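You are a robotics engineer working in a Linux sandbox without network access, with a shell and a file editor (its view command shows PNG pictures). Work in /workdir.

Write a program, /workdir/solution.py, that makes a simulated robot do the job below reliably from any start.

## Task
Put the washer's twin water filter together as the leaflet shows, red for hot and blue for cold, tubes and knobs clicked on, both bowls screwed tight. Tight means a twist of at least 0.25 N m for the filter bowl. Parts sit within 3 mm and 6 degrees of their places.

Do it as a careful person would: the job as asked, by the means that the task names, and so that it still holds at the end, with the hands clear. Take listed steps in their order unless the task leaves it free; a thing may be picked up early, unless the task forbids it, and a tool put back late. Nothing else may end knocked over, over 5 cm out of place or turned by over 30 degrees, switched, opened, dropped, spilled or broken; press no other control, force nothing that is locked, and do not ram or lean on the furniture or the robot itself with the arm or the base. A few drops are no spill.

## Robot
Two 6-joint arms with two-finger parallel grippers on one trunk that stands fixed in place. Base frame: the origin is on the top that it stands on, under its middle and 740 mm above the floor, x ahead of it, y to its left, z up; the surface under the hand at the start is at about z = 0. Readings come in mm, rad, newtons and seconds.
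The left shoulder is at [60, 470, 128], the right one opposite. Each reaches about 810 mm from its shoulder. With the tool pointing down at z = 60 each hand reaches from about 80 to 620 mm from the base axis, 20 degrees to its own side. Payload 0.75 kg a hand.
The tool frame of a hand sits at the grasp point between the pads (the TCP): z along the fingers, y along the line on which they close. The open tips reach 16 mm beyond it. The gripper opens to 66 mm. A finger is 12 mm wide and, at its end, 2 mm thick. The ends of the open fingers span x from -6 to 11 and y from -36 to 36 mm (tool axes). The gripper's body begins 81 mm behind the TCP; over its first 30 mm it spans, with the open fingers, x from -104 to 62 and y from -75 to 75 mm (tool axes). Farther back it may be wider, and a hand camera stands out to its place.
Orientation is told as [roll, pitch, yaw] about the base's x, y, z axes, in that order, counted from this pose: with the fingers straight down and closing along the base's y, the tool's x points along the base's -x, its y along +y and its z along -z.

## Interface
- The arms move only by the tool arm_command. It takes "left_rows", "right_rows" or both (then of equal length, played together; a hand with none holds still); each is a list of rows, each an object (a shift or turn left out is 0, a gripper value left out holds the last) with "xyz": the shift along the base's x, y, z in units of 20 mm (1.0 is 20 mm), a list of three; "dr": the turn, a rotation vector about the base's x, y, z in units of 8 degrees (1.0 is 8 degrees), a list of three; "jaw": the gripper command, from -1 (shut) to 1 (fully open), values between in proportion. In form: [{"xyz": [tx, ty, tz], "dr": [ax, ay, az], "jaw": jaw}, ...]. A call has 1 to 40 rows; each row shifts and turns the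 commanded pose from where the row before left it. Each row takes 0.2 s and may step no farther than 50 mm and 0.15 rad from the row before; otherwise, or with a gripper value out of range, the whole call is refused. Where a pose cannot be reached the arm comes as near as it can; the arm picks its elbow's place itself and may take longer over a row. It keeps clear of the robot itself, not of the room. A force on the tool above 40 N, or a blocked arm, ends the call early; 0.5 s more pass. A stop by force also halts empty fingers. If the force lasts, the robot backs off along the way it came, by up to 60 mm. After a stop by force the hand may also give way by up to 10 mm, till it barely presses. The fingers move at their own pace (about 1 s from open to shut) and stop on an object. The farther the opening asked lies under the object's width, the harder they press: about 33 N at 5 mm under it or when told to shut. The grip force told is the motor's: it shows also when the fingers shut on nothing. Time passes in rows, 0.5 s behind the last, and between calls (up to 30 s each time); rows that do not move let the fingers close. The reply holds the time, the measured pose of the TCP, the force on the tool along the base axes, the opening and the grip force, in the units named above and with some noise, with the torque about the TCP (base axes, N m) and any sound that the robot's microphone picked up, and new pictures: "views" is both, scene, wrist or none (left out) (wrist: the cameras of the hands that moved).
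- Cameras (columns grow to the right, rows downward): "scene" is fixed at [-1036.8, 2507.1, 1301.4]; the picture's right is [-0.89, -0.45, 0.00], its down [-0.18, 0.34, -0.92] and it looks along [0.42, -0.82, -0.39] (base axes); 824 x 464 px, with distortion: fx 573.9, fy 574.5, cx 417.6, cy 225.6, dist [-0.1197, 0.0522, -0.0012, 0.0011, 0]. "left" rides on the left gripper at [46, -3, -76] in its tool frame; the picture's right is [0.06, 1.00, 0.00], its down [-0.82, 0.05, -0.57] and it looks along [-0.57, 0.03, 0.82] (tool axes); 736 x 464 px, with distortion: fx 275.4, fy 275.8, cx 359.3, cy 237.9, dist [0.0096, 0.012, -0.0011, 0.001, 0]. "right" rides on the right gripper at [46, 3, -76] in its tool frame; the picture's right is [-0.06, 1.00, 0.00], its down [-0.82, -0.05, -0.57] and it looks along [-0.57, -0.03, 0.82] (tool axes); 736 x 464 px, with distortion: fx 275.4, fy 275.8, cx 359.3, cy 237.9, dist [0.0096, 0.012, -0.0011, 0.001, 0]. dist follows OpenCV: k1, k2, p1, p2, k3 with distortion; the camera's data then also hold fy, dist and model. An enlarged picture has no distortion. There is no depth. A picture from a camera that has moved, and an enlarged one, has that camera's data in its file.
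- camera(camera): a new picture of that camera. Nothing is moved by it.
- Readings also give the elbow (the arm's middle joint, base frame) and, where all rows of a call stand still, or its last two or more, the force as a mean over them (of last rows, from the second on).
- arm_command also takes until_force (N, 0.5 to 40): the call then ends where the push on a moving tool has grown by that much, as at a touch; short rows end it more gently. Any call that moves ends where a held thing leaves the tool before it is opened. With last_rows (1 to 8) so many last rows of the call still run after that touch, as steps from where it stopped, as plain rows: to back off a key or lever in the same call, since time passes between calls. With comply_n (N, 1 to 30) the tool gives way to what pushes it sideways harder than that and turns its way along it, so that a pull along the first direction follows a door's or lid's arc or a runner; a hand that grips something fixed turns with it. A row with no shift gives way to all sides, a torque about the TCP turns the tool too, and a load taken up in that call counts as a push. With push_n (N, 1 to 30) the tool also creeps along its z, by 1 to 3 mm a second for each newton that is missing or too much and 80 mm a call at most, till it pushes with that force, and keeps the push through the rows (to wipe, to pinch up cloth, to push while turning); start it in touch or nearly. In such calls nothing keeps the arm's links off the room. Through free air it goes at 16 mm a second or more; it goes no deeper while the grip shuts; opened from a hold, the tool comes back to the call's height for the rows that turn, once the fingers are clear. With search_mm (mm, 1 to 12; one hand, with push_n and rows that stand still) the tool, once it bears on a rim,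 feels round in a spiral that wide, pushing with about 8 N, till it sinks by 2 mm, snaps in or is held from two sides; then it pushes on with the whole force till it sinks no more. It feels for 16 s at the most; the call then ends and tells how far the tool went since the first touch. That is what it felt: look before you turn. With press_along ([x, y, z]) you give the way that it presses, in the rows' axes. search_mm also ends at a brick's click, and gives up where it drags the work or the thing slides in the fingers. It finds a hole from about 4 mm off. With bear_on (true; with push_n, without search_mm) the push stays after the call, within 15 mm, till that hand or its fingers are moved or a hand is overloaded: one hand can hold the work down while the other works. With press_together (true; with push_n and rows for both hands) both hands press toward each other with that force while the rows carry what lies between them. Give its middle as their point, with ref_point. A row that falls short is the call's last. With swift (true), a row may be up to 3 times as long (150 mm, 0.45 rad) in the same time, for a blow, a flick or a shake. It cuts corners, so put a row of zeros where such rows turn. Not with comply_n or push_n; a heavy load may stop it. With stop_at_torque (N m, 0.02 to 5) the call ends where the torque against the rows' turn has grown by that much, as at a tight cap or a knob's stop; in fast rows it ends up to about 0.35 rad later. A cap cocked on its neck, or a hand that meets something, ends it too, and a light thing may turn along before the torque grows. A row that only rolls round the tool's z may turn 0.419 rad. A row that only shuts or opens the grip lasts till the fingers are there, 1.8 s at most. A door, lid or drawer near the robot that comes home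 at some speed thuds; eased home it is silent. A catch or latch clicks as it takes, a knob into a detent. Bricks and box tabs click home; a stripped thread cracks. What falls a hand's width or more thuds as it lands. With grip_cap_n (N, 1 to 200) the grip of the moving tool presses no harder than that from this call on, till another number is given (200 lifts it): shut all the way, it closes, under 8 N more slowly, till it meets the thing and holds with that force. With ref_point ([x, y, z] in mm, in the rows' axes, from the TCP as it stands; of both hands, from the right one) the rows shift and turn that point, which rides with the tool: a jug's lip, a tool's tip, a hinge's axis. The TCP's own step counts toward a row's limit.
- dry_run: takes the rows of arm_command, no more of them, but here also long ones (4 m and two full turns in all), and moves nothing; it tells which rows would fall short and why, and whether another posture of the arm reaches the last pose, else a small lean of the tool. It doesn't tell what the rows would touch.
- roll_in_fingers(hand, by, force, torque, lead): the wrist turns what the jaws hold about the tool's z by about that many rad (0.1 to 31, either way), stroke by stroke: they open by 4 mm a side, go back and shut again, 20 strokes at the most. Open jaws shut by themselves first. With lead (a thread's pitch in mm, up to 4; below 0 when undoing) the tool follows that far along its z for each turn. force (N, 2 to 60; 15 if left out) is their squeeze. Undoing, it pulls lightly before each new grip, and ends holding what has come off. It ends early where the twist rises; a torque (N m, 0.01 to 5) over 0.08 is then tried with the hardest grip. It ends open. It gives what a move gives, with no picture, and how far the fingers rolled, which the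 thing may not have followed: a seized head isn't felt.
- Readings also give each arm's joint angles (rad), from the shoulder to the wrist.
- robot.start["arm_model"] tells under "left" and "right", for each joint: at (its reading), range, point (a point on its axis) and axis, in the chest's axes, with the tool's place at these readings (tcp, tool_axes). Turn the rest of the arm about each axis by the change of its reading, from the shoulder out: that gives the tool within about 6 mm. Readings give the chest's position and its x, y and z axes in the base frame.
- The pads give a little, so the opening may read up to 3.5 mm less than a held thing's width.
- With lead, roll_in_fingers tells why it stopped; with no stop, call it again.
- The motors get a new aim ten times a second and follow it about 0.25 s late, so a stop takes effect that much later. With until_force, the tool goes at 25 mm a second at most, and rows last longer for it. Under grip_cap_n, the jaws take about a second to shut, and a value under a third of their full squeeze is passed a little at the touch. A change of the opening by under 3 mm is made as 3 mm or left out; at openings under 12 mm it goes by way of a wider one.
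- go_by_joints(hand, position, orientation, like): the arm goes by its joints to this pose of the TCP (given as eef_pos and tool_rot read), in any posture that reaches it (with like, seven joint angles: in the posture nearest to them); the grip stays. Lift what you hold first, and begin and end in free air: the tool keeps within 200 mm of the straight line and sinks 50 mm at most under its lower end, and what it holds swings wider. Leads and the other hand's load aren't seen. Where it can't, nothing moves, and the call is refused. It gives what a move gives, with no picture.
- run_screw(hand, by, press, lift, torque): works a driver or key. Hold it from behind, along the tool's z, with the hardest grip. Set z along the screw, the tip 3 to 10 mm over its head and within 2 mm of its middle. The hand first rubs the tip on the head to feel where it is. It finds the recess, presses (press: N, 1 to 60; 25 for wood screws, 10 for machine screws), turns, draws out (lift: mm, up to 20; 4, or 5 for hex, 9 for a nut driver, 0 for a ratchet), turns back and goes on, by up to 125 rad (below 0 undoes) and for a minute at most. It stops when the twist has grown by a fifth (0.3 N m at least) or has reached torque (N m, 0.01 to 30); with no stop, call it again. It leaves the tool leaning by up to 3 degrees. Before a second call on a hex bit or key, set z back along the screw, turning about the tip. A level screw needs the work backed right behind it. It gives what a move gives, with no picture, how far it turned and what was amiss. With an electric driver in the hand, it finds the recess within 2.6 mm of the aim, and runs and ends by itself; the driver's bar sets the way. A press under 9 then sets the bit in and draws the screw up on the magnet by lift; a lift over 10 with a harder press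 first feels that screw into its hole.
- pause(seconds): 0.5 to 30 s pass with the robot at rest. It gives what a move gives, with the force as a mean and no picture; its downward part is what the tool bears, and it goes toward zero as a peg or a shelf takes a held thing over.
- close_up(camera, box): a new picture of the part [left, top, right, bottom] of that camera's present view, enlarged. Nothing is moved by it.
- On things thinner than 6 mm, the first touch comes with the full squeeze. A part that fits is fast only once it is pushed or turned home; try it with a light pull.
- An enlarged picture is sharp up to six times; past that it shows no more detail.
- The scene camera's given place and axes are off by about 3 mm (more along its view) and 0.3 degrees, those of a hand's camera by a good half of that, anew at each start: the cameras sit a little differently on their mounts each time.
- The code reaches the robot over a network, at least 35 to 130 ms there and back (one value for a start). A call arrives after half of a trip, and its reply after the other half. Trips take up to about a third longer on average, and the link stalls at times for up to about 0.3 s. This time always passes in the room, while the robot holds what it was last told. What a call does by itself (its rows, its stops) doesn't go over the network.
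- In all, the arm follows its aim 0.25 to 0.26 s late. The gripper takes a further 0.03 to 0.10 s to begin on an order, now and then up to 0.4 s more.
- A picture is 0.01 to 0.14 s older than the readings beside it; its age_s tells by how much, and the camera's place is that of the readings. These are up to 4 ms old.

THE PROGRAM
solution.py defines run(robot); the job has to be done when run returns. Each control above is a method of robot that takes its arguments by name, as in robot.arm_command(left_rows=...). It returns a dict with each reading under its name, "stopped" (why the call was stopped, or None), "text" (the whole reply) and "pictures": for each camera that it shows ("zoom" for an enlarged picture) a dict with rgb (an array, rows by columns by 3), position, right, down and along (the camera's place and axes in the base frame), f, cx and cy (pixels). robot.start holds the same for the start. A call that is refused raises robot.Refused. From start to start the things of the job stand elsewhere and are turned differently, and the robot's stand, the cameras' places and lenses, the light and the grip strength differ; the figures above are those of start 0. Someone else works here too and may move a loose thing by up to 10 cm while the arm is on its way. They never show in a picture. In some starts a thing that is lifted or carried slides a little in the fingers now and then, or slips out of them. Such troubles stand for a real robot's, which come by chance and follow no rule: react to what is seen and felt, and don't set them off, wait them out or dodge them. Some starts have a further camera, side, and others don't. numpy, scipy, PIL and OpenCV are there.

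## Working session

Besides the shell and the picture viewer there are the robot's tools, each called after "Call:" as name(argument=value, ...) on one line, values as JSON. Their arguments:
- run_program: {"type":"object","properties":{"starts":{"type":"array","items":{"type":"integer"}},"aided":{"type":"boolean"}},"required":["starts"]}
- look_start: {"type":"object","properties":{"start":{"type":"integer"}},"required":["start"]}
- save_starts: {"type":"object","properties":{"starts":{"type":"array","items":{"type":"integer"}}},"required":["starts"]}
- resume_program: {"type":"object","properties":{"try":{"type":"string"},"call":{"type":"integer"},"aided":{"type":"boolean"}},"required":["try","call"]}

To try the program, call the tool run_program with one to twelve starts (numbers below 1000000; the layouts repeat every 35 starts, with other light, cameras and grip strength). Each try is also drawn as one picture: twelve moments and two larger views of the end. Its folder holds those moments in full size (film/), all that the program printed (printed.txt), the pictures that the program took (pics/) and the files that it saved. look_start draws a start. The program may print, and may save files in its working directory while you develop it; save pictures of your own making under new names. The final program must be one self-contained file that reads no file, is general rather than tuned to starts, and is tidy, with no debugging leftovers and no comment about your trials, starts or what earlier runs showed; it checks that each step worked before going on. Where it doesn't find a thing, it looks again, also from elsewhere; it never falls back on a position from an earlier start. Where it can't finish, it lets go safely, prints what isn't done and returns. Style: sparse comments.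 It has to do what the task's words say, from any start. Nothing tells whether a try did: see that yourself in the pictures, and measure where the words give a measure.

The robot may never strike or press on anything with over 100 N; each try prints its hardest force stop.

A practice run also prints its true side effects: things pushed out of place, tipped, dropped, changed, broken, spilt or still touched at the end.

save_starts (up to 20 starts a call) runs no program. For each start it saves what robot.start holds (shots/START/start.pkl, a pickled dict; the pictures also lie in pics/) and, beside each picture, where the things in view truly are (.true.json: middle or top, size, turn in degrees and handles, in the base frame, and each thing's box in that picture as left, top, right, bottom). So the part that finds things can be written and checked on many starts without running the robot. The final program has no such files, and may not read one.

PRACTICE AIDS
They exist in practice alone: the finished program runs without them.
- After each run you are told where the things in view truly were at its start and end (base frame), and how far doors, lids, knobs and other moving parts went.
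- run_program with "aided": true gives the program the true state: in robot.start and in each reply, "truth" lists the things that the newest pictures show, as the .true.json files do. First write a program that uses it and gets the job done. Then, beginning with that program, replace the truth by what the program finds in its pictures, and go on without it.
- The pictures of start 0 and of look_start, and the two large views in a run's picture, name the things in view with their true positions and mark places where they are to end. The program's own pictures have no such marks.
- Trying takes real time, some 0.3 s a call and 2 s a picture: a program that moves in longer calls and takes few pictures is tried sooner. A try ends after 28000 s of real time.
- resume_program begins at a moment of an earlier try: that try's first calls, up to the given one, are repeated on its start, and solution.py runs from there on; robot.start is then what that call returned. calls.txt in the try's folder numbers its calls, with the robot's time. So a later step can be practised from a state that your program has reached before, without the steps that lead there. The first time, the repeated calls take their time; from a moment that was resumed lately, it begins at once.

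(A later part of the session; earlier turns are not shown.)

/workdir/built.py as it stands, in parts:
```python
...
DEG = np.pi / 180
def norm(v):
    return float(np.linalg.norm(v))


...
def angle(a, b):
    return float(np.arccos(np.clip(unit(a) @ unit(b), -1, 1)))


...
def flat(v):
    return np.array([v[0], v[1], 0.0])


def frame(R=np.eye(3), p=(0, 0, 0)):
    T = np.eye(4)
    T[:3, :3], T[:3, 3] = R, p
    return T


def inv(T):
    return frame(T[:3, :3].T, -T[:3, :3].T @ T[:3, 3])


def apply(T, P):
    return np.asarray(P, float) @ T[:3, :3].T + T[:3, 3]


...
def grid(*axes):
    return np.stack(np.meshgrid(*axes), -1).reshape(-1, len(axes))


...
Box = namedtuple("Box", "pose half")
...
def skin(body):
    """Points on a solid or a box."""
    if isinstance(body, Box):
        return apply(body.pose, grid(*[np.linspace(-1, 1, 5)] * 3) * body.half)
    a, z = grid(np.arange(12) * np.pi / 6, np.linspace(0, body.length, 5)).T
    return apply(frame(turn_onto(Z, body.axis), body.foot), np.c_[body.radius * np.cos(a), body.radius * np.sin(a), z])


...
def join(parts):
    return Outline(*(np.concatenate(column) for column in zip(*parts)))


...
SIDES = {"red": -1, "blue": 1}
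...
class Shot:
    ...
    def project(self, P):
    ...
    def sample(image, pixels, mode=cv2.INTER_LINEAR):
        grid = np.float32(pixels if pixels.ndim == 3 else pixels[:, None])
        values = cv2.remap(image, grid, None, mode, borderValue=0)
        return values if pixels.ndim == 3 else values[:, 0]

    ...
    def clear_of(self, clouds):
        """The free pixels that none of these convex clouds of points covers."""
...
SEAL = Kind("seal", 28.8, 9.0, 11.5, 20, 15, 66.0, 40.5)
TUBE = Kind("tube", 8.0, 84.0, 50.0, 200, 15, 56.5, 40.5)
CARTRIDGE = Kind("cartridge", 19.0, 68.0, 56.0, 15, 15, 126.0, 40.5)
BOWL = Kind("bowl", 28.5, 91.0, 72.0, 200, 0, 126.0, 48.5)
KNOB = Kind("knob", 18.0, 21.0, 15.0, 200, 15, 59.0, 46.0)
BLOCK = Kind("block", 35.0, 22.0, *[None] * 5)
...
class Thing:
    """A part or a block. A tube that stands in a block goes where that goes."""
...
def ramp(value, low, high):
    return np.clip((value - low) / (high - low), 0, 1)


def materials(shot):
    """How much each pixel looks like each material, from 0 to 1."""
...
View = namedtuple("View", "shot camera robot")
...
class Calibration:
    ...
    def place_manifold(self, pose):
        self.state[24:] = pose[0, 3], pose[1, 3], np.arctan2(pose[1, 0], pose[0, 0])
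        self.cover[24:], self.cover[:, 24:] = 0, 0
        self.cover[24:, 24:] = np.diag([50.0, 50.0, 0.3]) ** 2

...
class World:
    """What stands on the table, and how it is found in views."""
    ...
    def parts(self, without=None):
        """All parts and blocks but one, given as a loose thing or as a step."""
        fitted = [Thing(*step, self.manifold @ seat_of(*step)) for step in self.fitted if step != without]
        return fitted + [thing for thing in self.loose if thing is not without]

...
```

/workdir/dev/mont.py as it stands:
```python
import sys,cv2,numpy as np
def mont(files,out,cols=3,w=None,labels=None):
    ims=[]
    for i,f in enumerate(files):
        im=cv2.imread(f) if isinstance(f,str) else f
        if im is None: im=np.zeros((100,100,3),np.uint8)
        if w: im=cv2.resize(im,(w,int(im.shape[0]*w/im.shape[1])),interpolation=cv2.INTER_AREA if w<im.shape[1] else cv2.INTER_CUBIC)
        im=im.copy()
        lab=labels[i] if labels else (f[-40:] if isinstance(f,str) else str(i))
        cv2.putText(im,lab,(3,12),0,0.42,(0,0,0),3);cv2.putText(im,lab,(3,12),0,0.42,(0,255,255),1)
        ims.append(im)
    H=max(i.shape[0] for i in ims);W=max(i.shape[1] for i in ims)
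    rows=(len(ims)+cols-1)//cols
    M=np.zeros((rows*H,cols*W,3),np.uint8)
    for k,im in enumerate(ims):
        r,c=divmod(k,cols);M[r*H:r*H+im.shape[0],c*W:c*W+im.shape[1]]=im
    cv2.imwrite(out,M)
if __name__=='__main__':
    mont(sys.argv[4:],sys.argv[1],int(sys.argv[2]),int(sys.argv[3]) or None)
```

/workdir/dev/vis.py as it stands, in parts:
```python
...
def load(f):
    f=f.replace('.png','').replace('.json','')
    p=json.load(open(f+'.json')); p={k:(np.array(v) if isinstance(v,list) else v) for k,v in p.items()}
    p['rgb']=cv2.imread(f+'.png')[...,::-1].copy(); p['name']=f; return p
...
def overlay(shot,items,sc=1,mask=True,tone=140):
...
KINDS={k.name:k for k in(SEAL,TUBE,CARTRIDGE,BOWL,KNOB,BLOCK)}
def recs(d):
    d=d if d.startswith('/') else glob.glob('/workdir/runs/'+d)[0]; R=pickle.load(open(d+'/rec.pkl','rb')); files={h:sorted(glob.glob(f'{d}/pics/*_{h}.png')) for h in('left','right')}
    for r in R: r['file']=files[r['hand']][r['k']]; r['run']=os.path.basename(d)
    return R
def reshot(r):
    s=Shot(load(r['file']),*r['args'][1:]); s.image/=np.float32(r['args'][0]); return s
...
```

Call:
run_program(starts=[1,3,4,5,6,14,20,37], aided=true)

```text
start 1: the program ran to its end; ended at 497 s after 234 calls; force stops 0; side effects: none; picture: runs/038_start1/film.png
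truly, at the start (base frame, mm): filter manifold middle [239.0, 25.0, 31.0], turned -88.0 degrees; bowl seal middle [205.0, 392.0, 5.0], turned -7.0 degrees; red cartridge middle [254.0, -238.0, 34.0], turned -44.0 degrees; bowl seal middle [517.0, -305.0, 5.0], turned 154.0 degrees; blue cartridge middle [384.0, 197.0, 34.0], turned -4.0 degrees; strainer tube middle [261.0, 280.0, 42.0], turned -57.0 degrees; filter bowl middle [416.0, 361.0, 28.0], turned -149.0 degrees; red valve knob middle [407.0, 254.0, 11.0], turned 82.0 degrees; strainer tube middle [426.0, -184.0, 42.0], turned -122.0 degrees; filter bowl middle [454.0, -47.0, 28.0], turned -120.0 degrees; blue valve knob middle [390.0, -294.0, 11.0], turned 115.0 degrees; holder block middle [426.0, -184.0, 11.0], turned -122.0 degrees; holder block middle [261.0, 280.0, 11.0], turned -57.0 degrees; leaflet middle [640.0, 34.0, 133.0], turned -92.0 degrees
truly, at the end (base frame, mm): filter manifold middle [239.0, 25.0, 31.0], turned -88.0 degrees; bowl seal middle [290.0, 134.0, 15.0], turned -130.0 degrees; red cartridge middle [94.0, 26.0, 19.0], turned 83.0 degrees; bowl seal middle [334.0, -58.0, 5.0], turned -165.0 degrees; blue cartridge middle [278.0, 30.0, 44.0], turned -3.0 degrees; strainer tube middle [312.0, 35.0, 15.0], turned 63.0 degrees; filter bowl middle [511.0, 327.0, 28.0], turned -136.0 degrees; red valve knob middle [570.0, 403.0, 11.0], turned 136.0 degrees; strainer tube middle [429.0, 88.0, 8.0], turned -130.0 degrees; filter bowl middle [451.0, -128.0, 28.0], turned 78.0 degrees; blue valve knob middle [304.0, -168.0, 11.0], turned 106.0 degrees; holder block middle [426.0, -185.0, 11.0], turned -120.0 degrees; holder block middle [262.0, 281.0, 11.0], turned -55.0 degrees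; leaflet middle [640.0, 34.0, 133.0], turned -92.0 degrees
fitted 0 230MB se+5/0 se-55/37 se-? tu+8/90 !the tube is not where it was#113 tu-14/100 ca+19/90 ca+44/0 bo+28/90 bo+28/90 kn+11/0

start 3: the program ran to its end; ended at 452 s after 218 calls; force stops 0; side effects: none; picture: runs/038_start3/film.png
truly, at the start (base frame, mm): filter manifold middle [266.0, -40.0, 31.0], turned 91.0 degrees; red cartridge middle [249.0, -407.0, 34.0], turned 164.0 degrees; bowl seal middle [334.0, -265.0, 5.0], turned -13.0 degrees; blue cartridge middle [365.0, 398.0, 34.0], turned 7.0 degrees; strainer tube middle [445.0, 405.0, 42.0], turned -83.0 degrees; filter bowl middle [394.0, 141.0, 28.0], turned -165.0 degrees; red valve knob middle [194.0, 359.0, 11.0], turned -113.0 degrees; strainer tube middle [248.0, -265.0, 42.0], turned -111.0 degrees; filter bowl middle [410.0, 13.0, 28.0], turned -127.0 degrees; blue valve knob middle [577.0, -243.0, 11.0], turned -82.0 degrees; holder block middle [248.0, -265.0, 11.0], turned -111.0 degrees; leaflet middle [615.0, 112.0, 133.0], turned -85.0 degrees; holder block middle [445.0, 405.0, 11.0], turned -83.0 degrees
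truly, at the end (base frame, mm): filter manifold middle [266.0, -40.0, 31.0], turned 91.0 degrees; bowl seal middle [230.0, 59.0, 39.0], turned 52.0 degrees; red cartridge middle [193.0, -351.0, 19.0], turned 156.0 degrees; bowl seal middle [282.0, -39.0, 15.0], turned 4.0 degrees; blue cartridge middle [335.0, 148.0, 19.0], turned -167.0 degrees; strainer tube middle [305.0, 33.0, 18.0], turned 14.0 degrees; filter bowl middle [511.0, -68.0, 28.0], turned 2.0 degrees; red valve knob middle [193.0, 366.0, 11.0], turned -111.0 degrees; strainer tube middle [188.0, -30.0, 14.0], turned -40.0 degrees; filter bowl middle [477.0, 74.0, 28.0], turned 50.0 degrees; blue valve knob middle [374.0, 45.0, 18.0], turned 29.0 degrees; holder block middle [246.0, -264.0, 11.0], turned -111.0 degrees; leaflet middle [615.0, 112.0, 133.0], turned -85.0 degrees
fitted 0 230MB se+15/0 se-39/90 tuX52/0 tu-14/99 ca+19/90 ca+19/90 bo+28/90 boX28/90 kn+11/0 kn+18/84

start 4: the program ran to its end; ended at 456 s after 217 calls; force stops 0; side effects: none; picture: runs/038_start4/film.png
truly, at the start (base frame, mm): filter manifold middle [305.0, 30.0, 31.0], turned -90.0 degrees; bowl seal middle [439.0, 166.0, 5.0], turned 120.0 degrees; red cartridge middle [95.0, -229.0, 34.0], turned -111.0 degrees; bowl seal middle [193.0, -219.0, 5.0], turned 91.0 degrees; blue cartridge middle [281.0, 387.0, 34.0], turned 42.0 degrees; strainer tube middle [404.0, 403.0, 42.0], turned -116.0 degrees; filter bowl middle [440.0, 37.0, 28.0], turned -64.0 degrees; red valve knob middle [161.0, 4.0, 11.0], turned 175.0 degrees; strainer tube middle [322.0, -241.0, 42.0], turned -104.0 degrees; filter bowl middle [444.0, -134.0, 28.0], turned -111.0 degrees; blue valve knob middle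 [400.0, -218.0, 11.0], turned -88.0 degrees; holder block middle [322.0, -241.0, 11.0], turned -104.0 degrees; leaflet middle [618.0, 94.0, 133.0], turned -93.0 degrees; holder block middle [404.0, 403.0, 11.0], turned -116.0 degrees
truly, at the end (base frame, mm): filter manifold middle [305.0, 30.0, 31.0], turned -90.0 degrees; bowl seal middle [475.0, 218.0, 5.0], turned 120.0 degrees; red cartridge middle [179.0, 36.0, 18.0], turned -125.0 degrees; bowl seal middle [250.0, -68.0, 15.0], turned 133.0 degrees; blue cartridge middle [329.0, 27.0, 29.0], turned 32.0 degrees; strainer tube middle [375.0, 38.0, 8.0], turned 178.0 degrees; filter bowl middle [435.0, -31.0, 28.0], turned 65.0 degrees; red valve knob middle [128.0, 135.0, 11.0], turned -46.0 degrees; strainer tube middle [498.0, 63.0, 8.0], turned -167.0 degrees; filter bowl middle [473.0, -128.0, 28.0], turned -112.0 degrees; blue valve knob middle [454.0, -319.0, 11.0], turned 172.0 degrees; holder block middle [322.0, -241.0, 11.0], turned -104.0 degrees; holder block middle [406.0, 403.0, 11.0], turned -116.0 degrees; leaflet middle [618.0, 94.0, 133.0], turned -93.0 degrees
fitted 0 228MB !the seal is not where it was#40 se+15/0 tuX15/102 tuX16/103 ca-18/90 ca-37/75 bo+28/90 bo+28/90 kn+11/180 kn+11/180

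start 5: the program ran to its end; ended at 507 s after 240 calls; force stops 0; side effects: wf cartridge blue on the floor; picture: runs/038_start5/film.png
truly, at the start (base frame, mm): filter manifold middle [221.0, 11.0, 31.0], turned -127.0 degrees; bowl seal middle [323.0, 448.0, 5.0], turned 36.0 degrees; red cartridge middle [413.0, -180.0, 34.0], turned 24.0 degrees; bowl seal middle [467.0, -91.0, 5.0], turned -74.0 degrees; blue cartridge middle [148.0, 257.0, 34.0], turned 116.0 degrees; strainer tube middle [384.0, 302.0, 42.0], turned -61.0 degrees; filter bowl middle [443.0, 110.0, 28.0], turned -17.0 degrees; red valve knob middle [301.0, 321.0, 11.0], turned -95.0 degrees; strainer tube middle [424.0, -307.0, 42.0], turned -101.0 degrees; filter bowl middle [245.0, -277.0, 28.0], turned 92.0 degrees; blue valve knob middle [333.0, -373.0, 11.0], turned 109.0 degrees; leaflet middle [625.0, 25.0, 133.0], turned -91.0 degrees; holder block middle [384.0, 302.0, 11.0], turned -61.0 degrees; holder block middle [424.0, -307.0, 11.0], turned -101.0 degrees
truly, at the end (base frame, mm): filter manifold middle [221.0, 11.0, 31.0], turned -127.0 degrees; bowl seal middle [217.0, 79.0, 37.0], turned 26.0 degrees; red cartridge middle [382.0, -248.0, 18.0], turned 7.0 degrees; bowl seal middle [241.0, -70.0, 23.0], turned -62.0 degrees; strainer tube middle [232.0, 131.0, 17.0], turned -156.0 degrees; filter bowl middle [507.0, -60.0, 28.0], turned -1.0 degrees; red valve knob middle [303.0, 245.0, 11.0], turned -94.0 degrees; strainer tube middle [303.0, -21.0, 14.0], turned 30.0 degrees; filter bowl middle [290.0, -352.0, 28.0], turned -66.0 degrees; blue valve knob middle [325.0, -260.0, 11.0], turned -1.0 degrees; holder block middle [425.0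, -309.0, 11.0], turned -102.0 degrees; holder block middle [384.0, 300.0, 11.0], turned -61.0 degrees
fitted 0 228MB se-36/54 se-32/40 tu+8/90 tuX15/80 tuX17/105 ca+18/90 ca--721/90 bo+28/90 bo-28/90 kn+11/0 kn+11/180

start 6: the program ran to its end; ended at 487 s after 247 calls; force stops 0; side effects: none; picture: runs/038_start6/film.png
truly, at the start (base frame, mm): filter manifold middle [283.0, -42.0, 31.0], turned 75.0 degrees; bowl seal middle [287.0, 189.0, 5.0], turned -132.0 degrees; red cartridge middle [431.0, -400.0, 34.0], turned 107.0 degrees; bowl seal middle [388.0, -283.0, 5.0], turned -31.0 degrees; blue cartridge middle [180.0, 344.0, 34.0], turned -144.0 degrees; strainer tube middle [405.0, 190.0, 42.0], turned -112.0 degrees; filter bowl middle [439.0, -92.0, 28.0], turned -165.0 degrees; red valve knob middle [478.0, 243.0, 11.0], turned -80.0 degrees; strainer tube middle [345.0, -403.0, 42.0], turned -60.0 degrees; filter bowl middle [278.0, -300.0, 28.0], turned 82.0 degrees; blue valve knob middle [305.0, -534.0, 11.0], turned 89.0 degrees; holder block middle [345.0, -403.0, 11.0], turned -60.0 degrees; holder block middle [405.0, 190.0, 11.0], turned -112.0 degrees
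truly, at the end (base frame, mm): filter manifold middle [283.0, -42.0, 31.0], turned 75.0 degrees; bowl seal middle [254.0, -35.0, 15.0], turned -118.0 degrees; red cartridge middle [355.0, -152.0, 18.0], turned 38.0 degrees; bowl seal middle [410.0, -188.0, 5.0], turned -52.0 degrees; blue cartridge middle [174.0, 104.0, 19.0], turned 84.0 degrees; strainer tube middle [359.0, 177.0, 8.0], turned -128.0 degrees; filter bowl middle [500.0, -83.0, 28.0], turned 4.0 degrees; red valve knob middle [423.0, 260.0, 11.0], turned -147.0 degrees; strainer tube middle [306.0, -168.0, 18.0], turned -10.0 degrees; filter bowl middle [398.0, -105.0, 28.0], turned 68.0 degrees; blue valve knob middle [359.0, -54.0, 18.0], turned -129.0 degrees; leaflet middle [617.0, -47.0, 133.0], turned -90.0 degrees; holder block middle [404.0, 192.0, 11.0], turned -113.0 degrees; holder block middle [346.0, -403.0, 11.0], turned -60.0 degrees
fitted 0 228MB se+15/0 se+5/0 se+5/0 se+5/0 tu-8/90 tu-52/0 ca-19/90 ca+19/90 boX28/90 kn+11/180 kn+18/84

start 14: the program ran to its end; ended at 496 s after 247 calls; force stops 0; side effects: none; picture: runs/038_start14/film.png
truly, at the start (base frame, mm): filter manifold middle [194.0, 41.0, 31.0], turned -64.0 degrees; bowl seal middle [539.0, 319.0, 5.0], turned -13.0 degrees; red cartridge middle [325.0, -242.0, 34.0], turned -95.0 degrees; bowl seal middle [169.0, -354.0, 5.0], turned 81.0 degrees; blue cartridge middle [154.0, 351.0, 34.0], turned 160.0 degrees; strainer tube middle [289.0, 279.0, 42.0], turned -52.0 degrees; filter bowl middle [408.0, 176.0, 28.0], turned 129.0 degrees; red valve knob middle [447.0, 415.0, 11.0], turned 57.0 degrees; strainer tube middle [340.0, -341.0, 42.0], turned -129.0 degrees; filter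 bowl middle [406.0, -102.0, 28.0], turned -66.0 degrees; blue valve knob middle [110.0, -179.0, 11.0], turned 87.0 degrees; holder block middle [340.0, -341.0, 11.0], turned -129.0 degrees; holder block middle [289.0, 279.0, 11.0], turned -52.0 degrees; leaflet middle [640.0, -1.0, 133.0], turned -86.0 degrees
truly, at the end (base frame, mm): filter manifold middle [194.0, 41.0, 31.0], turned -64.0 degrees; bowl seal middle [227.0, 126.0, 25.0], turned -74.0 degrees; red cartridge middle [220.0, -12.0, 74.0], turned -95.0 degrees; bowl seal middle [133.0, -17.0, 10.0], turned 69.0 degrees; blue cartridge middle [217.0, 399.0, 34.0], turned 160.0 degrees; strainer tube middle [195.0, 29.0, 18.0], turned -49.0 degrees; filter bowl middle [254.0, 80.0, 40.0], turned 118.0 degrees; red valve knob middle [193.0, 141.0, 28.0], turned -6.0 degrees; strainer tube middle [117.0, -147.0, 8.0], turned -147.0 degrees; filter bowl middle [412.0, -309.0, 28.0], turned 95.0 degrees; blue valve knob middle [37.0, -52.0, 11.0], turned 24.0 degrees; holder block middle [338.0, -343.0, 11.0], turned -133.0 degrees; holder block middle [290.0, 279.0, 11.0], turned -52.0 degrees
fitted 0 228MB se-24/45 se+10/11 seX24/45 tuX18/90 tuX8/90 ca-74/0 !the blue cartridge is not where it was#163 bo+40/108 bo-40/108 kn+28/84 kn+11/180

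start 20: the program ran to its end; ended at 493 s after 240 calls; force stops 0; side effects: wf knob red on the floor; picture: runs/038_start20/film.png
truly, at the start (base frame, mm): filter manifold middle [204.0, -10.0, 31.0], turned 63.0 degrees; bowl seal middle [229.0, 215.0, 5.0], turned -94.0 degrees; red cartridge middle [286.0, -222.0, 34.0], turned 4.0 degrees; bowl seal middle [409.0, 63.0, 5.0], turned 109.0 degrees; blue cartridge middle [120.0, 225.0, 34.0], turned -114.0 degrees; strainer tube middle [376.0, 413.0, 42.0], turned -80.0 degrees; filter bowl middle [534.0, 269.0, 28.0], turned -157.0 degrees; red valve knob middle [271.0, 362.0, 11.0], turned -104.0 degrees; strainer tube middle [397.0, -195.0, 42.0], turned -121.0 degrees; filter bowl middle [390.0, 215.0, 28.0], turned 77.0 degrees; blue valve knob middle [412.0, -354.0, 11.0], turned 139.0 degrees; holder block middle [397.0, -195.0, 11.0], turned -121.0 degrees; leaflet middle [630.0, -28.0, 133.0], turned -95.0 degrees; holder block middle [376.0, 413.0, 11.0], turned -80.0 degrees
truly, at the end (base frame, mm): filter manifold middle [204.0, -10.0, 31.0], turned 63.0 degrees; bowl seal middle [194.0, 9.0, 30.0], turned -92.0 degrees; red cartridge middle [266.0, -130.0, 19.0], turned 66.0 degrees; bowl seal middle [299.0, 50.0, 15.0], turned 113.0 degrees; blue cartridge middle [224.0, 124.0, 29.0], turned 175.0 degrees; strainer tube middle [154.0, 220.0, 8.0], turned -41.0 degrees; filter bowl middle [528.0, 119.0, 28.0], turned 175.0 degrees; red valve knob middle [140.0, -166.0, -722.0], turned 164.0 degrees; strainer tube middle [294.0, 4.0, 15.0], turned 18.0 degrees; filter bowl middle [462.0, 250.0, 28.0], turned -25.0 degrees; blue valve knob middle [373.0, 116.0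, 11.0], turned -79.0 degrees; holder block middle [397.0, -197.0, 11.0], turned -122.0 degrees; leaflet middle [630.0, -28.0, 133.0], turned -95.0 degrees
fitted 0 230MB se+15/0 se-33/42 tuX15/101 tu+8/90 !the tube is not where it was#120 ca+19/90 ca+29/90 !the bowl is not where it was#173 bo-28/90 kn--722/90 kn+11/0

start 37: the program ran to its end; ended at 544 s after 244 calls; force stops 0; side effects: none; picture: runs/038_start37/film.png
truly, at the start (base frame, mm): filter manifold middle [262.0, 24.0, 31.0], turned -89.0 degrees; bowl seal middle [202.0, 300.0, 5.0], turned -136.0 degrees; red cartridge middle [420.0, -233.0, 34.0], turned 26.0 degrees; bowl seal middle [112.0, -207.0, 5.0], turned -96.0 degrees; blue cartridge middle [216.0, 399.0, 34.0], turned 131.0 degrees; strainer tube middle [353.0, 314.0, 42.0], turned -83.0 degrees; filter bowl middle [391.0, 61.0, 28.0], turned -174.0 degrees; red valve knob middle [98.0, -22.0, 11.0], turned 146.0 degrees; strainer tube middle [255.0, -405.0, 42.0], turned -99.0 degrees; filter bowl middle [445.0, -353.0, 28.0], turned 57.0 degrees; blue valve knob middle [252.0, -195.0, 11.0], turned -104.0 degrees; leaflet middle [588.0, 27.0, 133.0], turned -96.0 degrees; holder block middle [353.0, 314.0, 11.0], turned -83.0 degrees; holder block middle [255.0, -405.0, 11.0], turned -99.0 degrees
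truly, at the end (base frame, mm): filter manifold middle [262.0, 24.0, 31.0], turned -89.0 degrees; bowl seal middle [251.0, 24.0, 24.0], turned -126.0 degrees; red cartridge middle [379.0, 37.0, 19.0], turned -174.0 degrees; bowl seal middle [204.0, -11.0, 15.0], turned -95.0 degrees; blue cartridge middle [195.0, 52.0, 27.0], turned -46.0 degrees; strainer tube middle [312.0, 151.0, 18.0], turned -36.0 degrees; filter bowl middle [263.0, 73.0, 89.0], turned -166.0 degrees; red valve knob middle [217.0, 152.0, 21.0], turned -175.0 degrees; strainer tube middle [347.0, -200.0, 8.0], turned 178.0 degrees; filter bowl middle [402.0, -159.0, 28.0], turned 58.0 degrees; blue valve knob middle [250.0, -166.0, 11.0], turned -124.0 degrees; holder block middle [256.0, -405.0, 11.0], turned -99.0 degrees; holder block middle [353.0, 314.0, 11.0], turned -84.0 degrees; leaflet middle [588.0, 27.0, 133.0], turned -96.0 degrees
fitted 0 228MB se+15/0 seX24/21 tu+8/90 !the tube is not where it was#101 tuX18/91 ca-19/90 ca-57/46 bo+28/90 bo-89/90 kn-21/180 kn+11/0
```

```bash
cd /workdir; cat > dev/drops.py <<'E'
from vis import *
def cases(pat='038*'):
    out=[]
    for d in sorted(glob.glob('/workdir/runs/'+pat)):
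        if not os.path.exists(d+'/cases.pkl'): continue
        R={r['call']:r for r in recs(d)}
        for c in pickle.load(open(d+'/cases.pkl','rb')):
            c['recs']=[R[k] for k in c['calls']]; c['name']=d.split('start')[-1]+':%d'%c['calls'][0] if c['calls'] else '?'
            if c.get('true') and c['true']['centre'][2]>0 and c['calls']: out.append(c)
    return out
def views_of(c):
    return [View(reshot(r),cam,[(Solid if n=='Solid' else Box)(*x) for n,x in rob]) for r,cam,rob in zip(c['recs'],c['cameras'],c['robot'])]
def world_of(c):
    w=World(); d=c['state']; w.calibration.place_manifold(c['M']); w.found_manifold=True
    w.loose=[Thing(KINDS[t[0]],t[1],t[2]) for t in d['loose']]; w.fitted=[(KINDS[k],x) for k,x in d['fitted']]; w.leaflet=[Box(*x) for x in d['leaflet']]
    for t,x in zip(w.loose,d['loose']):
        if x[3] is not None: t.block=w.loose[x[3]]
    w.emptied=[t for t in w.loose if t.kind is BLOCK and not any(o.block is t for o in w.loose)]
    return w
def cropat(v,p,half=55,sc=2,items=()):
    u=v.shot.project(apply(inv(v.camera),p))[0]; u=np.clip(u,half,np.array([736,464])-half).astype(int)
    im=overlay(v.shot,items,sc,False,150); return im[(u[1]-half)*sc:(u[1]+half)*sc,(u[0]-half)*sc:(u[0]+half)*sc]
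if __name__=='__main__':
    ims=[];ls=[]
    for c in cases():
        t=c['true']
        if c['kind'] in sys.argv[1:] and not (c['kind']=='seal' and t['centre'][2]<6):
            V=views_of(c)
            for v in (V*3)[:3]: ims.append(cropat(v,np.array(t['centre'],float),50)); ls.append('%s z%d/%d'%(c['name'],t['centre'][2],t['tilt']))
    mont(ims,'/tmp/m.png',9,labels=ls); print(len(ims)//3)
E
cd dev; python3 drops.py seal; cp /tmp/m.png /tmp/m1.png; python3 drops.py tube
```

```text
14
17
```

View /tmp/m1.png

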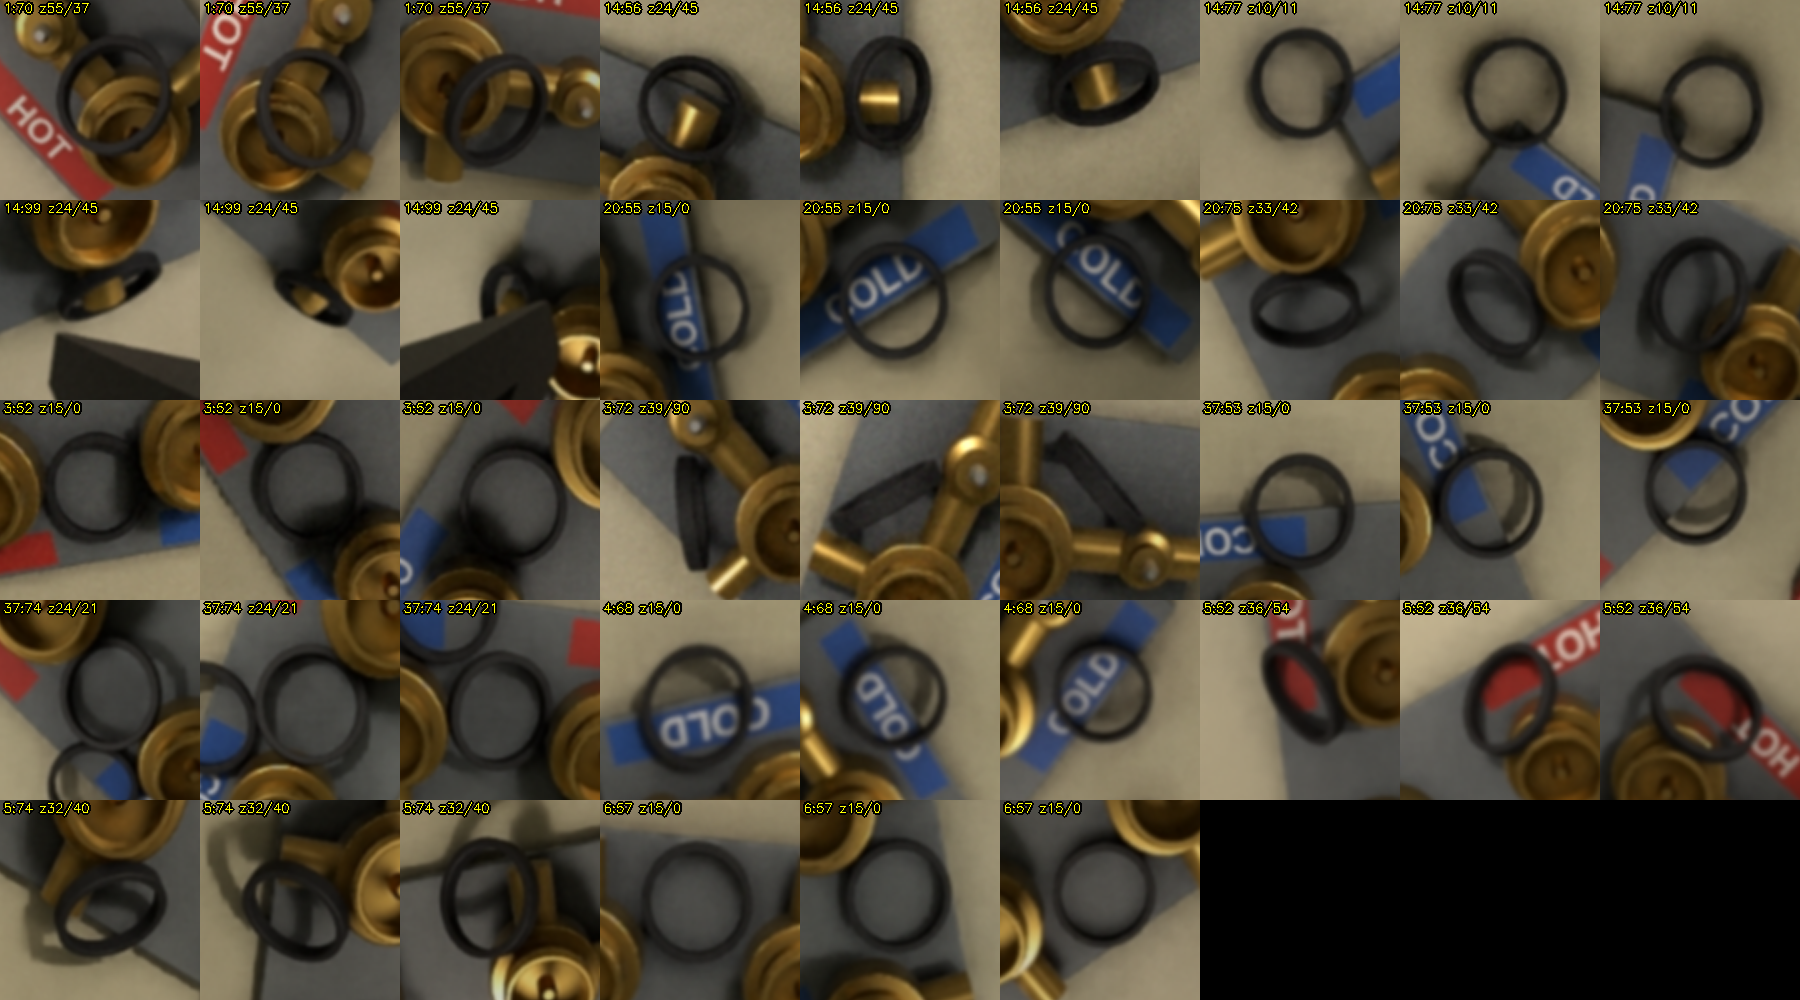

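View /tmp/m.png

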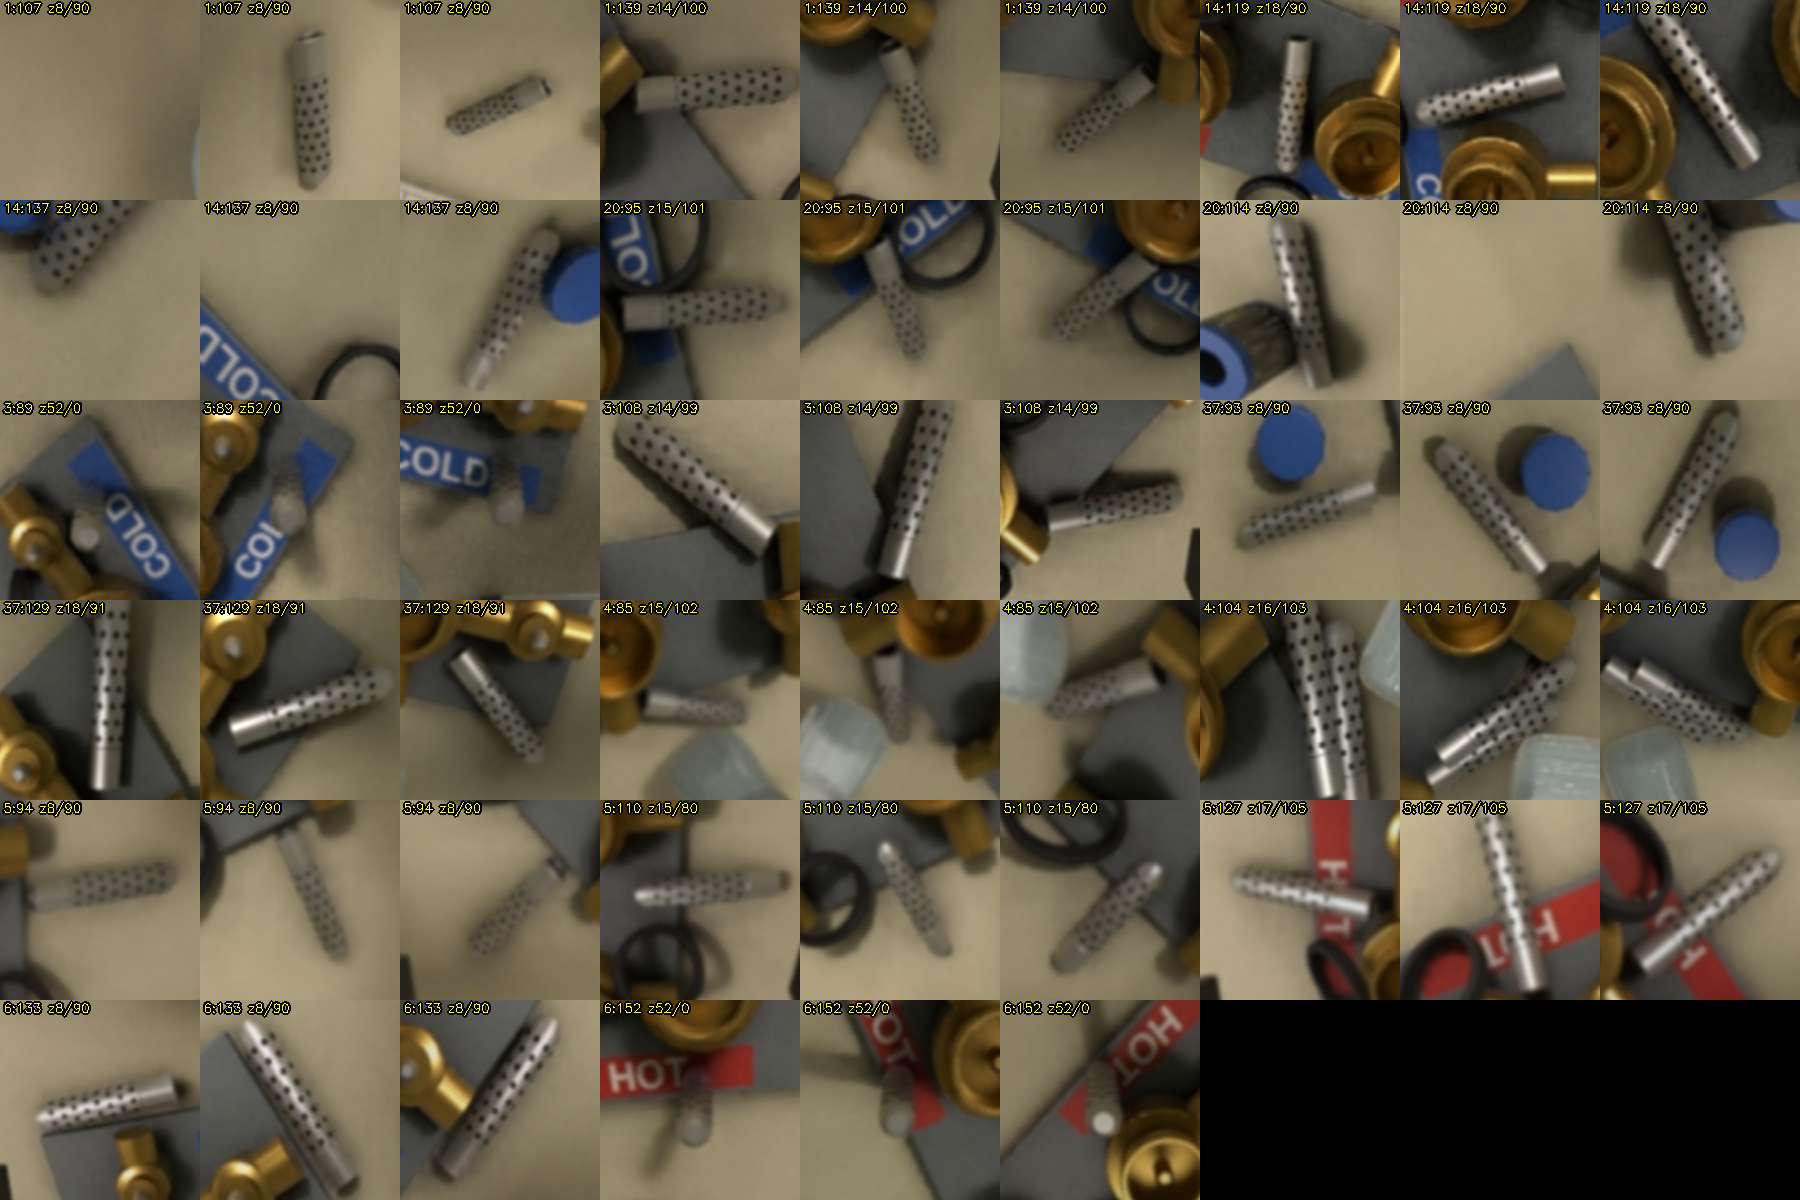

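```bash
cd /workdir/dev; cat > t23.py <<'E'
from drops import *
def evid(shot):
    m=materials(shot)
    r, g, b = cv2.split(shot.image + 0.04)
    light, cool = (r + g + b) / 3, b / r
    around = cv2.morphologyEx(light, cv2.MORPH_CLOSE, np.ones((21, 21), np.uint8))
    neutral = ramp(cool,0.55,0.7)*ramp(cool,1.7,1.4)
    ring = neutral*ramp(light,0.5,0.38)*ramp(light/around,0.92,0.66)
    L=np.log(cv2.GaussianBlur(light,(0,0),0.7))
    xx,yy,xy=[cv2.Sobel(L,-1,*d)/4 for d in((2,0),(0,2),(1,1))]
    low=(xx+yy)/2-np.hypot((xx-yy)/2,xy)
    dots=cv2.GaussianBlur(np.float32(ramp(low,0.004,0.03)*neutral*ramp(cv2.blur(light,(7,7)),0.3,0.45)),(0,0),3)
    clear=m['grey']*ramp(light,0.6,0.8)
    return dict(seal=ring*shot.free,tube=ramp(dots,0.01,0.08)*shot.free,bowl=clear)
if __name__=='__main__':
    C={c['name']:c for c in cases()}; ims=[]
    for n in sys.argv[1:]:
        c=C[n]; v=views_of(c)[1]; e=evid(v.shot)
        ims+=[overlay(v.shot,[],1,False)[:300],np.uint8(255*np.dstack([e['bowl'],e['tube'],e['seal']]))[:300]]
    mont(ims,'/tmp/m.png',2)
E
python3 t23.py 4:85 5:127 3:89 14:119
```

```text
(no output)
```

View /tmp/m.png

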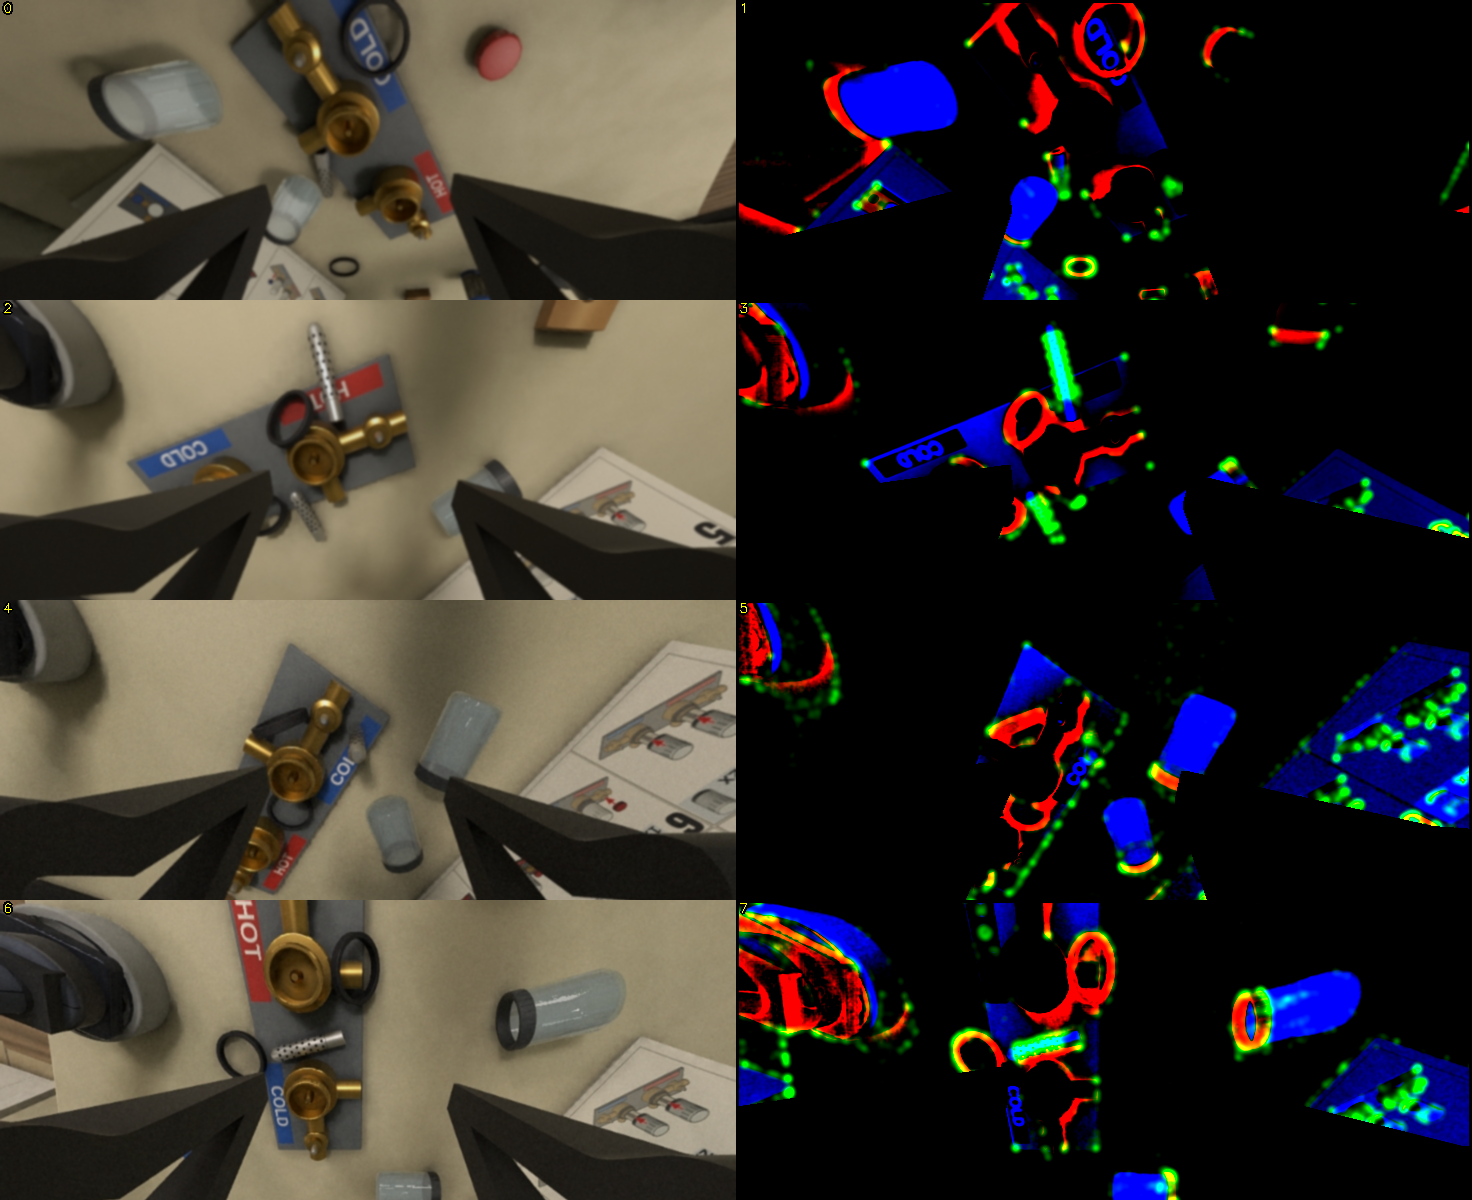

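```bash
cd /workdir/dev; cat > t24.py <<'E'
from drops import *
from t23 import evid
import time
# rings of points: radius, height, weight
SIGNS={SEAL:[(26.6,4.5,1),(17,4.5,-0.3),(36,4.5,-0.3)],
 TUBE:[(3,z,.25) for z in(27,41,55,69)]+[(3,10,-.2),(3,86,-.2),(17,35,-.2),(17,60,-.2)],
 CARTRIDGE:[(15,3.5,.5),(15,64.5,.5),(10,34,-.3),(28,3.5,-.2),(28,64.5,-.2)],
 BOWL:[(20,28,.3),(20,55,.3),(18,82,.4),(27,6,-.2),(15,110,-.2),(42,55,-.3)],
 KNOB:[(14,14,1),(27,14,-.5)]}
def sweep(views,maps,kind,point):
    rng=np.random.default_rng(0)
    def evidence(points):
        total=0
        for view,image in zip(views,maps):
            pixels=view.shot.project(apply(inv(view.camera),points)).reshape(*points.shape[:2],2)
            total=total+view.shot.sample(image,pixels)
        return total[...,0]/np.maximum(total[...,1],min(len(views),2))
    a=np.arange(12)*np.pi/6
    model=np.vstack([np.c_[r*np.cos(a+k),r*np.sin(a+k),0*a+z-kind.length/2] for k,(r,z,_) in enumerate(SIGNS[kind])])
    weights=np.repeat([w/12 for *_,w in SIGNS[kind]],12)
    def rate(centres,turns):
        points=model@turns.transpose(0,2,1)+centres[:,None]
        sunk=np.maximum(np.hypot(turns[:,2,0],turns[:,2,1])*kind.radius+abs(turns[:,2,2])*kind.length/2-centres[:,2]-5,0)
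        return evidence(points)@weights-sunk/20
    cells=grid(*[np.arange(-240,241,4.)]*2,np.arange(4,100,4.))+flat(point)
    chance=evidence(cells.reshape(24*121,-1,3)).ravel()**3+1e-9
    n=30000; seeds=rng.choice(cells,n,p=chance/chance.sum())
    turns=Rotation.random(n,rng).as_matrix(); centres=seeds-(turns@rng.choice(model[weights>0],n)[:,:,None])[:,:,0]
    for play,keep in ((6,100),(4,50),(2.5,30),(1.5,20),(1,20),(0,6)):
        scores=rate(centres,turns); order=np.argsort(-scores); best=[]
        while len(best)<keep and len(order):
            best.append(order[0]); order=order[(np.linalg.norm(centres[order]-centres[best[-1]],axis=1)>12)|(turns[order,:,2]@turns[best[-1],:,2]<0.85)]
        found=[(scores[k],frame(turns[k],centres[k]-turns[k,:,2]*kind.length/2)) for k in best]
        moves=rng.standard_normal((len(best)*150,6))*play; moves[::150]=0
        centres=np.repeat(centres[best],150,0)+moves[:,:3]; turns=Rotation.from_rotvec(moves[:,3:]/30).as_matrix()@np.repeat(turns[best],150,0)
    return found
def maps_of(w,views,kind,colour):
    known=[t.solid for t in w.parts()]+w.leaflet
    if colour: known+=[Box(w.manifold @ frame(p=(SIDES[colour] * 90, -46, 10)), np.array([63, 15, 1]))]
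    out=[]
    for v in views:
        clear=np.float32(v.shot.clear_of([apply(inv(v.camera),skin(b)) for b in known+v.robot]))
        e=materials(v.shot)[colour] if colour else evid(v.shot)[kind.name]
        out.append(cv2.GaussianBlur(cv2.merge([np.float32(e*clear),clear]),(0,0),1.0))
    return out
def prep(c):
    w=world_of(c); t=c['true']; kind=KINDS[c['kind']]; return w,views_of(c),kind,np.array(t['centre'],float),t['tilt']
if __name__=='__main__':
  out={}
  for c in cases():
    if c['kind'] not in sys.argv[1:]: continue
    w,V,kind,tc,tt=prep(c); t0=time.time(); F=sweep(V,maps_of(w,V,kind,c['colour']),kind,c['focus']); out[c['name']]=F
    print(c['name'],c['kind'],'z%d/%d d%d'%(tc[2],tt,norm((tc-c['focus'])[:2])),' '.join('%.2f:%d/%d'%(s,norm(apply(p,Z*kind.length/2)-tc),angle(p[:3,2],Z)/DEG) for s,p in F[:4]),'%.0fs'%(time.time()-t0),flush=True)
  pickle.dump(out,open('/tmp/sw_%s.pkl'%sys.argv[1],'wb'))
E
(python3 t24.py seal > /tmp/o1.txt 2>&1 &  python3 t24.py tube > /tmp/o2.txt 2>&1; wait); cat /tmp/o1.txt /tmp/o2.txt
```

```text
1:52 seal z5/0 d4 0.85:8/175 0.84:7/8 0.68:9/23 0.67:12/165 1s
1:70 seal z55/37 d2 0.81:5/147 0.81:6/36 0.72:11/32 0.69:12/151 1s
14:56 seal z24/45 d6 0.82:8/42 0.81:8/139 0.75:10/134 0.73:10/47 1s
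14:77 seal z10/11 d9 0.95:8/19 0.93:9/157 0.89:8/13 0.88:8/166 1s
14:99 seal z24/45 d145 0.95:152/20 0.94:152/163 0.82:153/22 0.81:152/155 1s
20:55 seal z15/0 d5 0.87:4/171 0.86:5/2 0.70:7/31 0.69:12/3 1s
20:75 seal z33/42 d10 0.79:5/41 0.78:4/138 0.73:11/44 0.72:12/137 1s
3:52 seal z15/0 d15 0.91:7/19 0.91:8/24 0.90:6/171 0.89:7/156 1s
3:72 seal z39/90 d25 0.55:7/83 0.54:11/95 0.53:7/83 0.51:15/93 1s
37:53 seal z15/0 d16 0.91:7/18 0.90:6/166 0.86:6/14 0.79:7/160 1s
37:74 seal z24/21 d11 0.85:7/22 0.85:7/160 0.84:9/25 0.80:16/158 2s
4:68 seal z15/0 d37 0.88:4/176 0.86:4/8 0.79:9/149 0.73:14/170 1s
5:52 seal z36/54 d13 0.89:3/53 0.88:3/126 0.82:11/53 0.80:10/125 1s
5:74 seal z32/40 d8 0.82:6/143 0.81:7/37 0.73:13/147 0.73:11/36 2s
6:57 seal z15/0 d22 0.96:4/171 0.96:4/12 0.94:5/21 0.92:6/154 1s
6:76 seal z5/0 d13 0.94:3/1 0.93:3/172 0.81:8/155 0.75:11/13 1s
6:96 seal z5/0 d6 0.95:5/177 0.94:4/8 0.81:9/164 0.77:8/28 1s
6:115 seal z5/0 d199 0.49:2/3 0.46:12/10 0.46:14/166 0.46:213/70 1s
1:107 tube z8/90 d151 0.78:18/82 0.78:28/92 0.78:25/105 0.78:14/77 2s
1:139 tube z14/100 d65 0.82:23/89 0.82:13/91 0.81:13/84 0.81:21/96 2s
14:119 tube z18/90 d47 0.84:22/87 0.84:16/91 0.82:28/94 0.82:31/108 2s
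14:137 tube z8/90 d150 0.82:15/76 0.80:4/90 0.80:16/120 0.79:21/54 2s
20:95 tube z15/101 d53 0.82:6/85 0.82:16/95 0.82:10/84 0.81:22/86 2s
20:114 tube z8/90 d152 0.80:3/88 0.79:9/102 0.79:12/86 0.78:16/108 2s
3:89 tube z52/0 d10 0.47:108/160 0.47:109/18 0.46:104/157 0.43:118/38 2s
3:108 tube z14/99 d70 0.84:11/89 0.84:19/94 0.83:15/92 0.83:24/91 3s
37:93 tube z8/90 d19 0.78:24/115 0.77:33/67 0.75:16/109 0.75:13/71 2s
37:129 tube z18/91 d53 0.84:14/88 0.84:24/95 0.83:13/104 0.83:2/78 2s
4:85 tube z15/102 d65 0.71:15/82 0.71:7/100 0.68:15/101 0.67:22/81 2s
4:104 tube z16/103 d67 0.78:21/139 0.76:16/64 0.76:7/113 0.75:26/41 2s
5:94 tube z8/90 d50 0.84:11/86 0.84:18/98 0.83:21/94 0.82:19/85 2s
5:110 tube z15/80 d69 0.80:19/104 0.80:14/78 0.78:10/77 0.78:24/71 2s
5:127 tube z17/105 d60 0.82:12/101 0.82:18/80 0.80:20/87 0.79:22/109 2s
6:133 tube z8/90 d53 0.81:5/87 0.81:16/93 0.81:17/75 0.81:12/93 2s
6:152 tube z52/0 d1 0.46:195/120 0.46:204/67 0.46:191/145 0.44:195/63 3s
```

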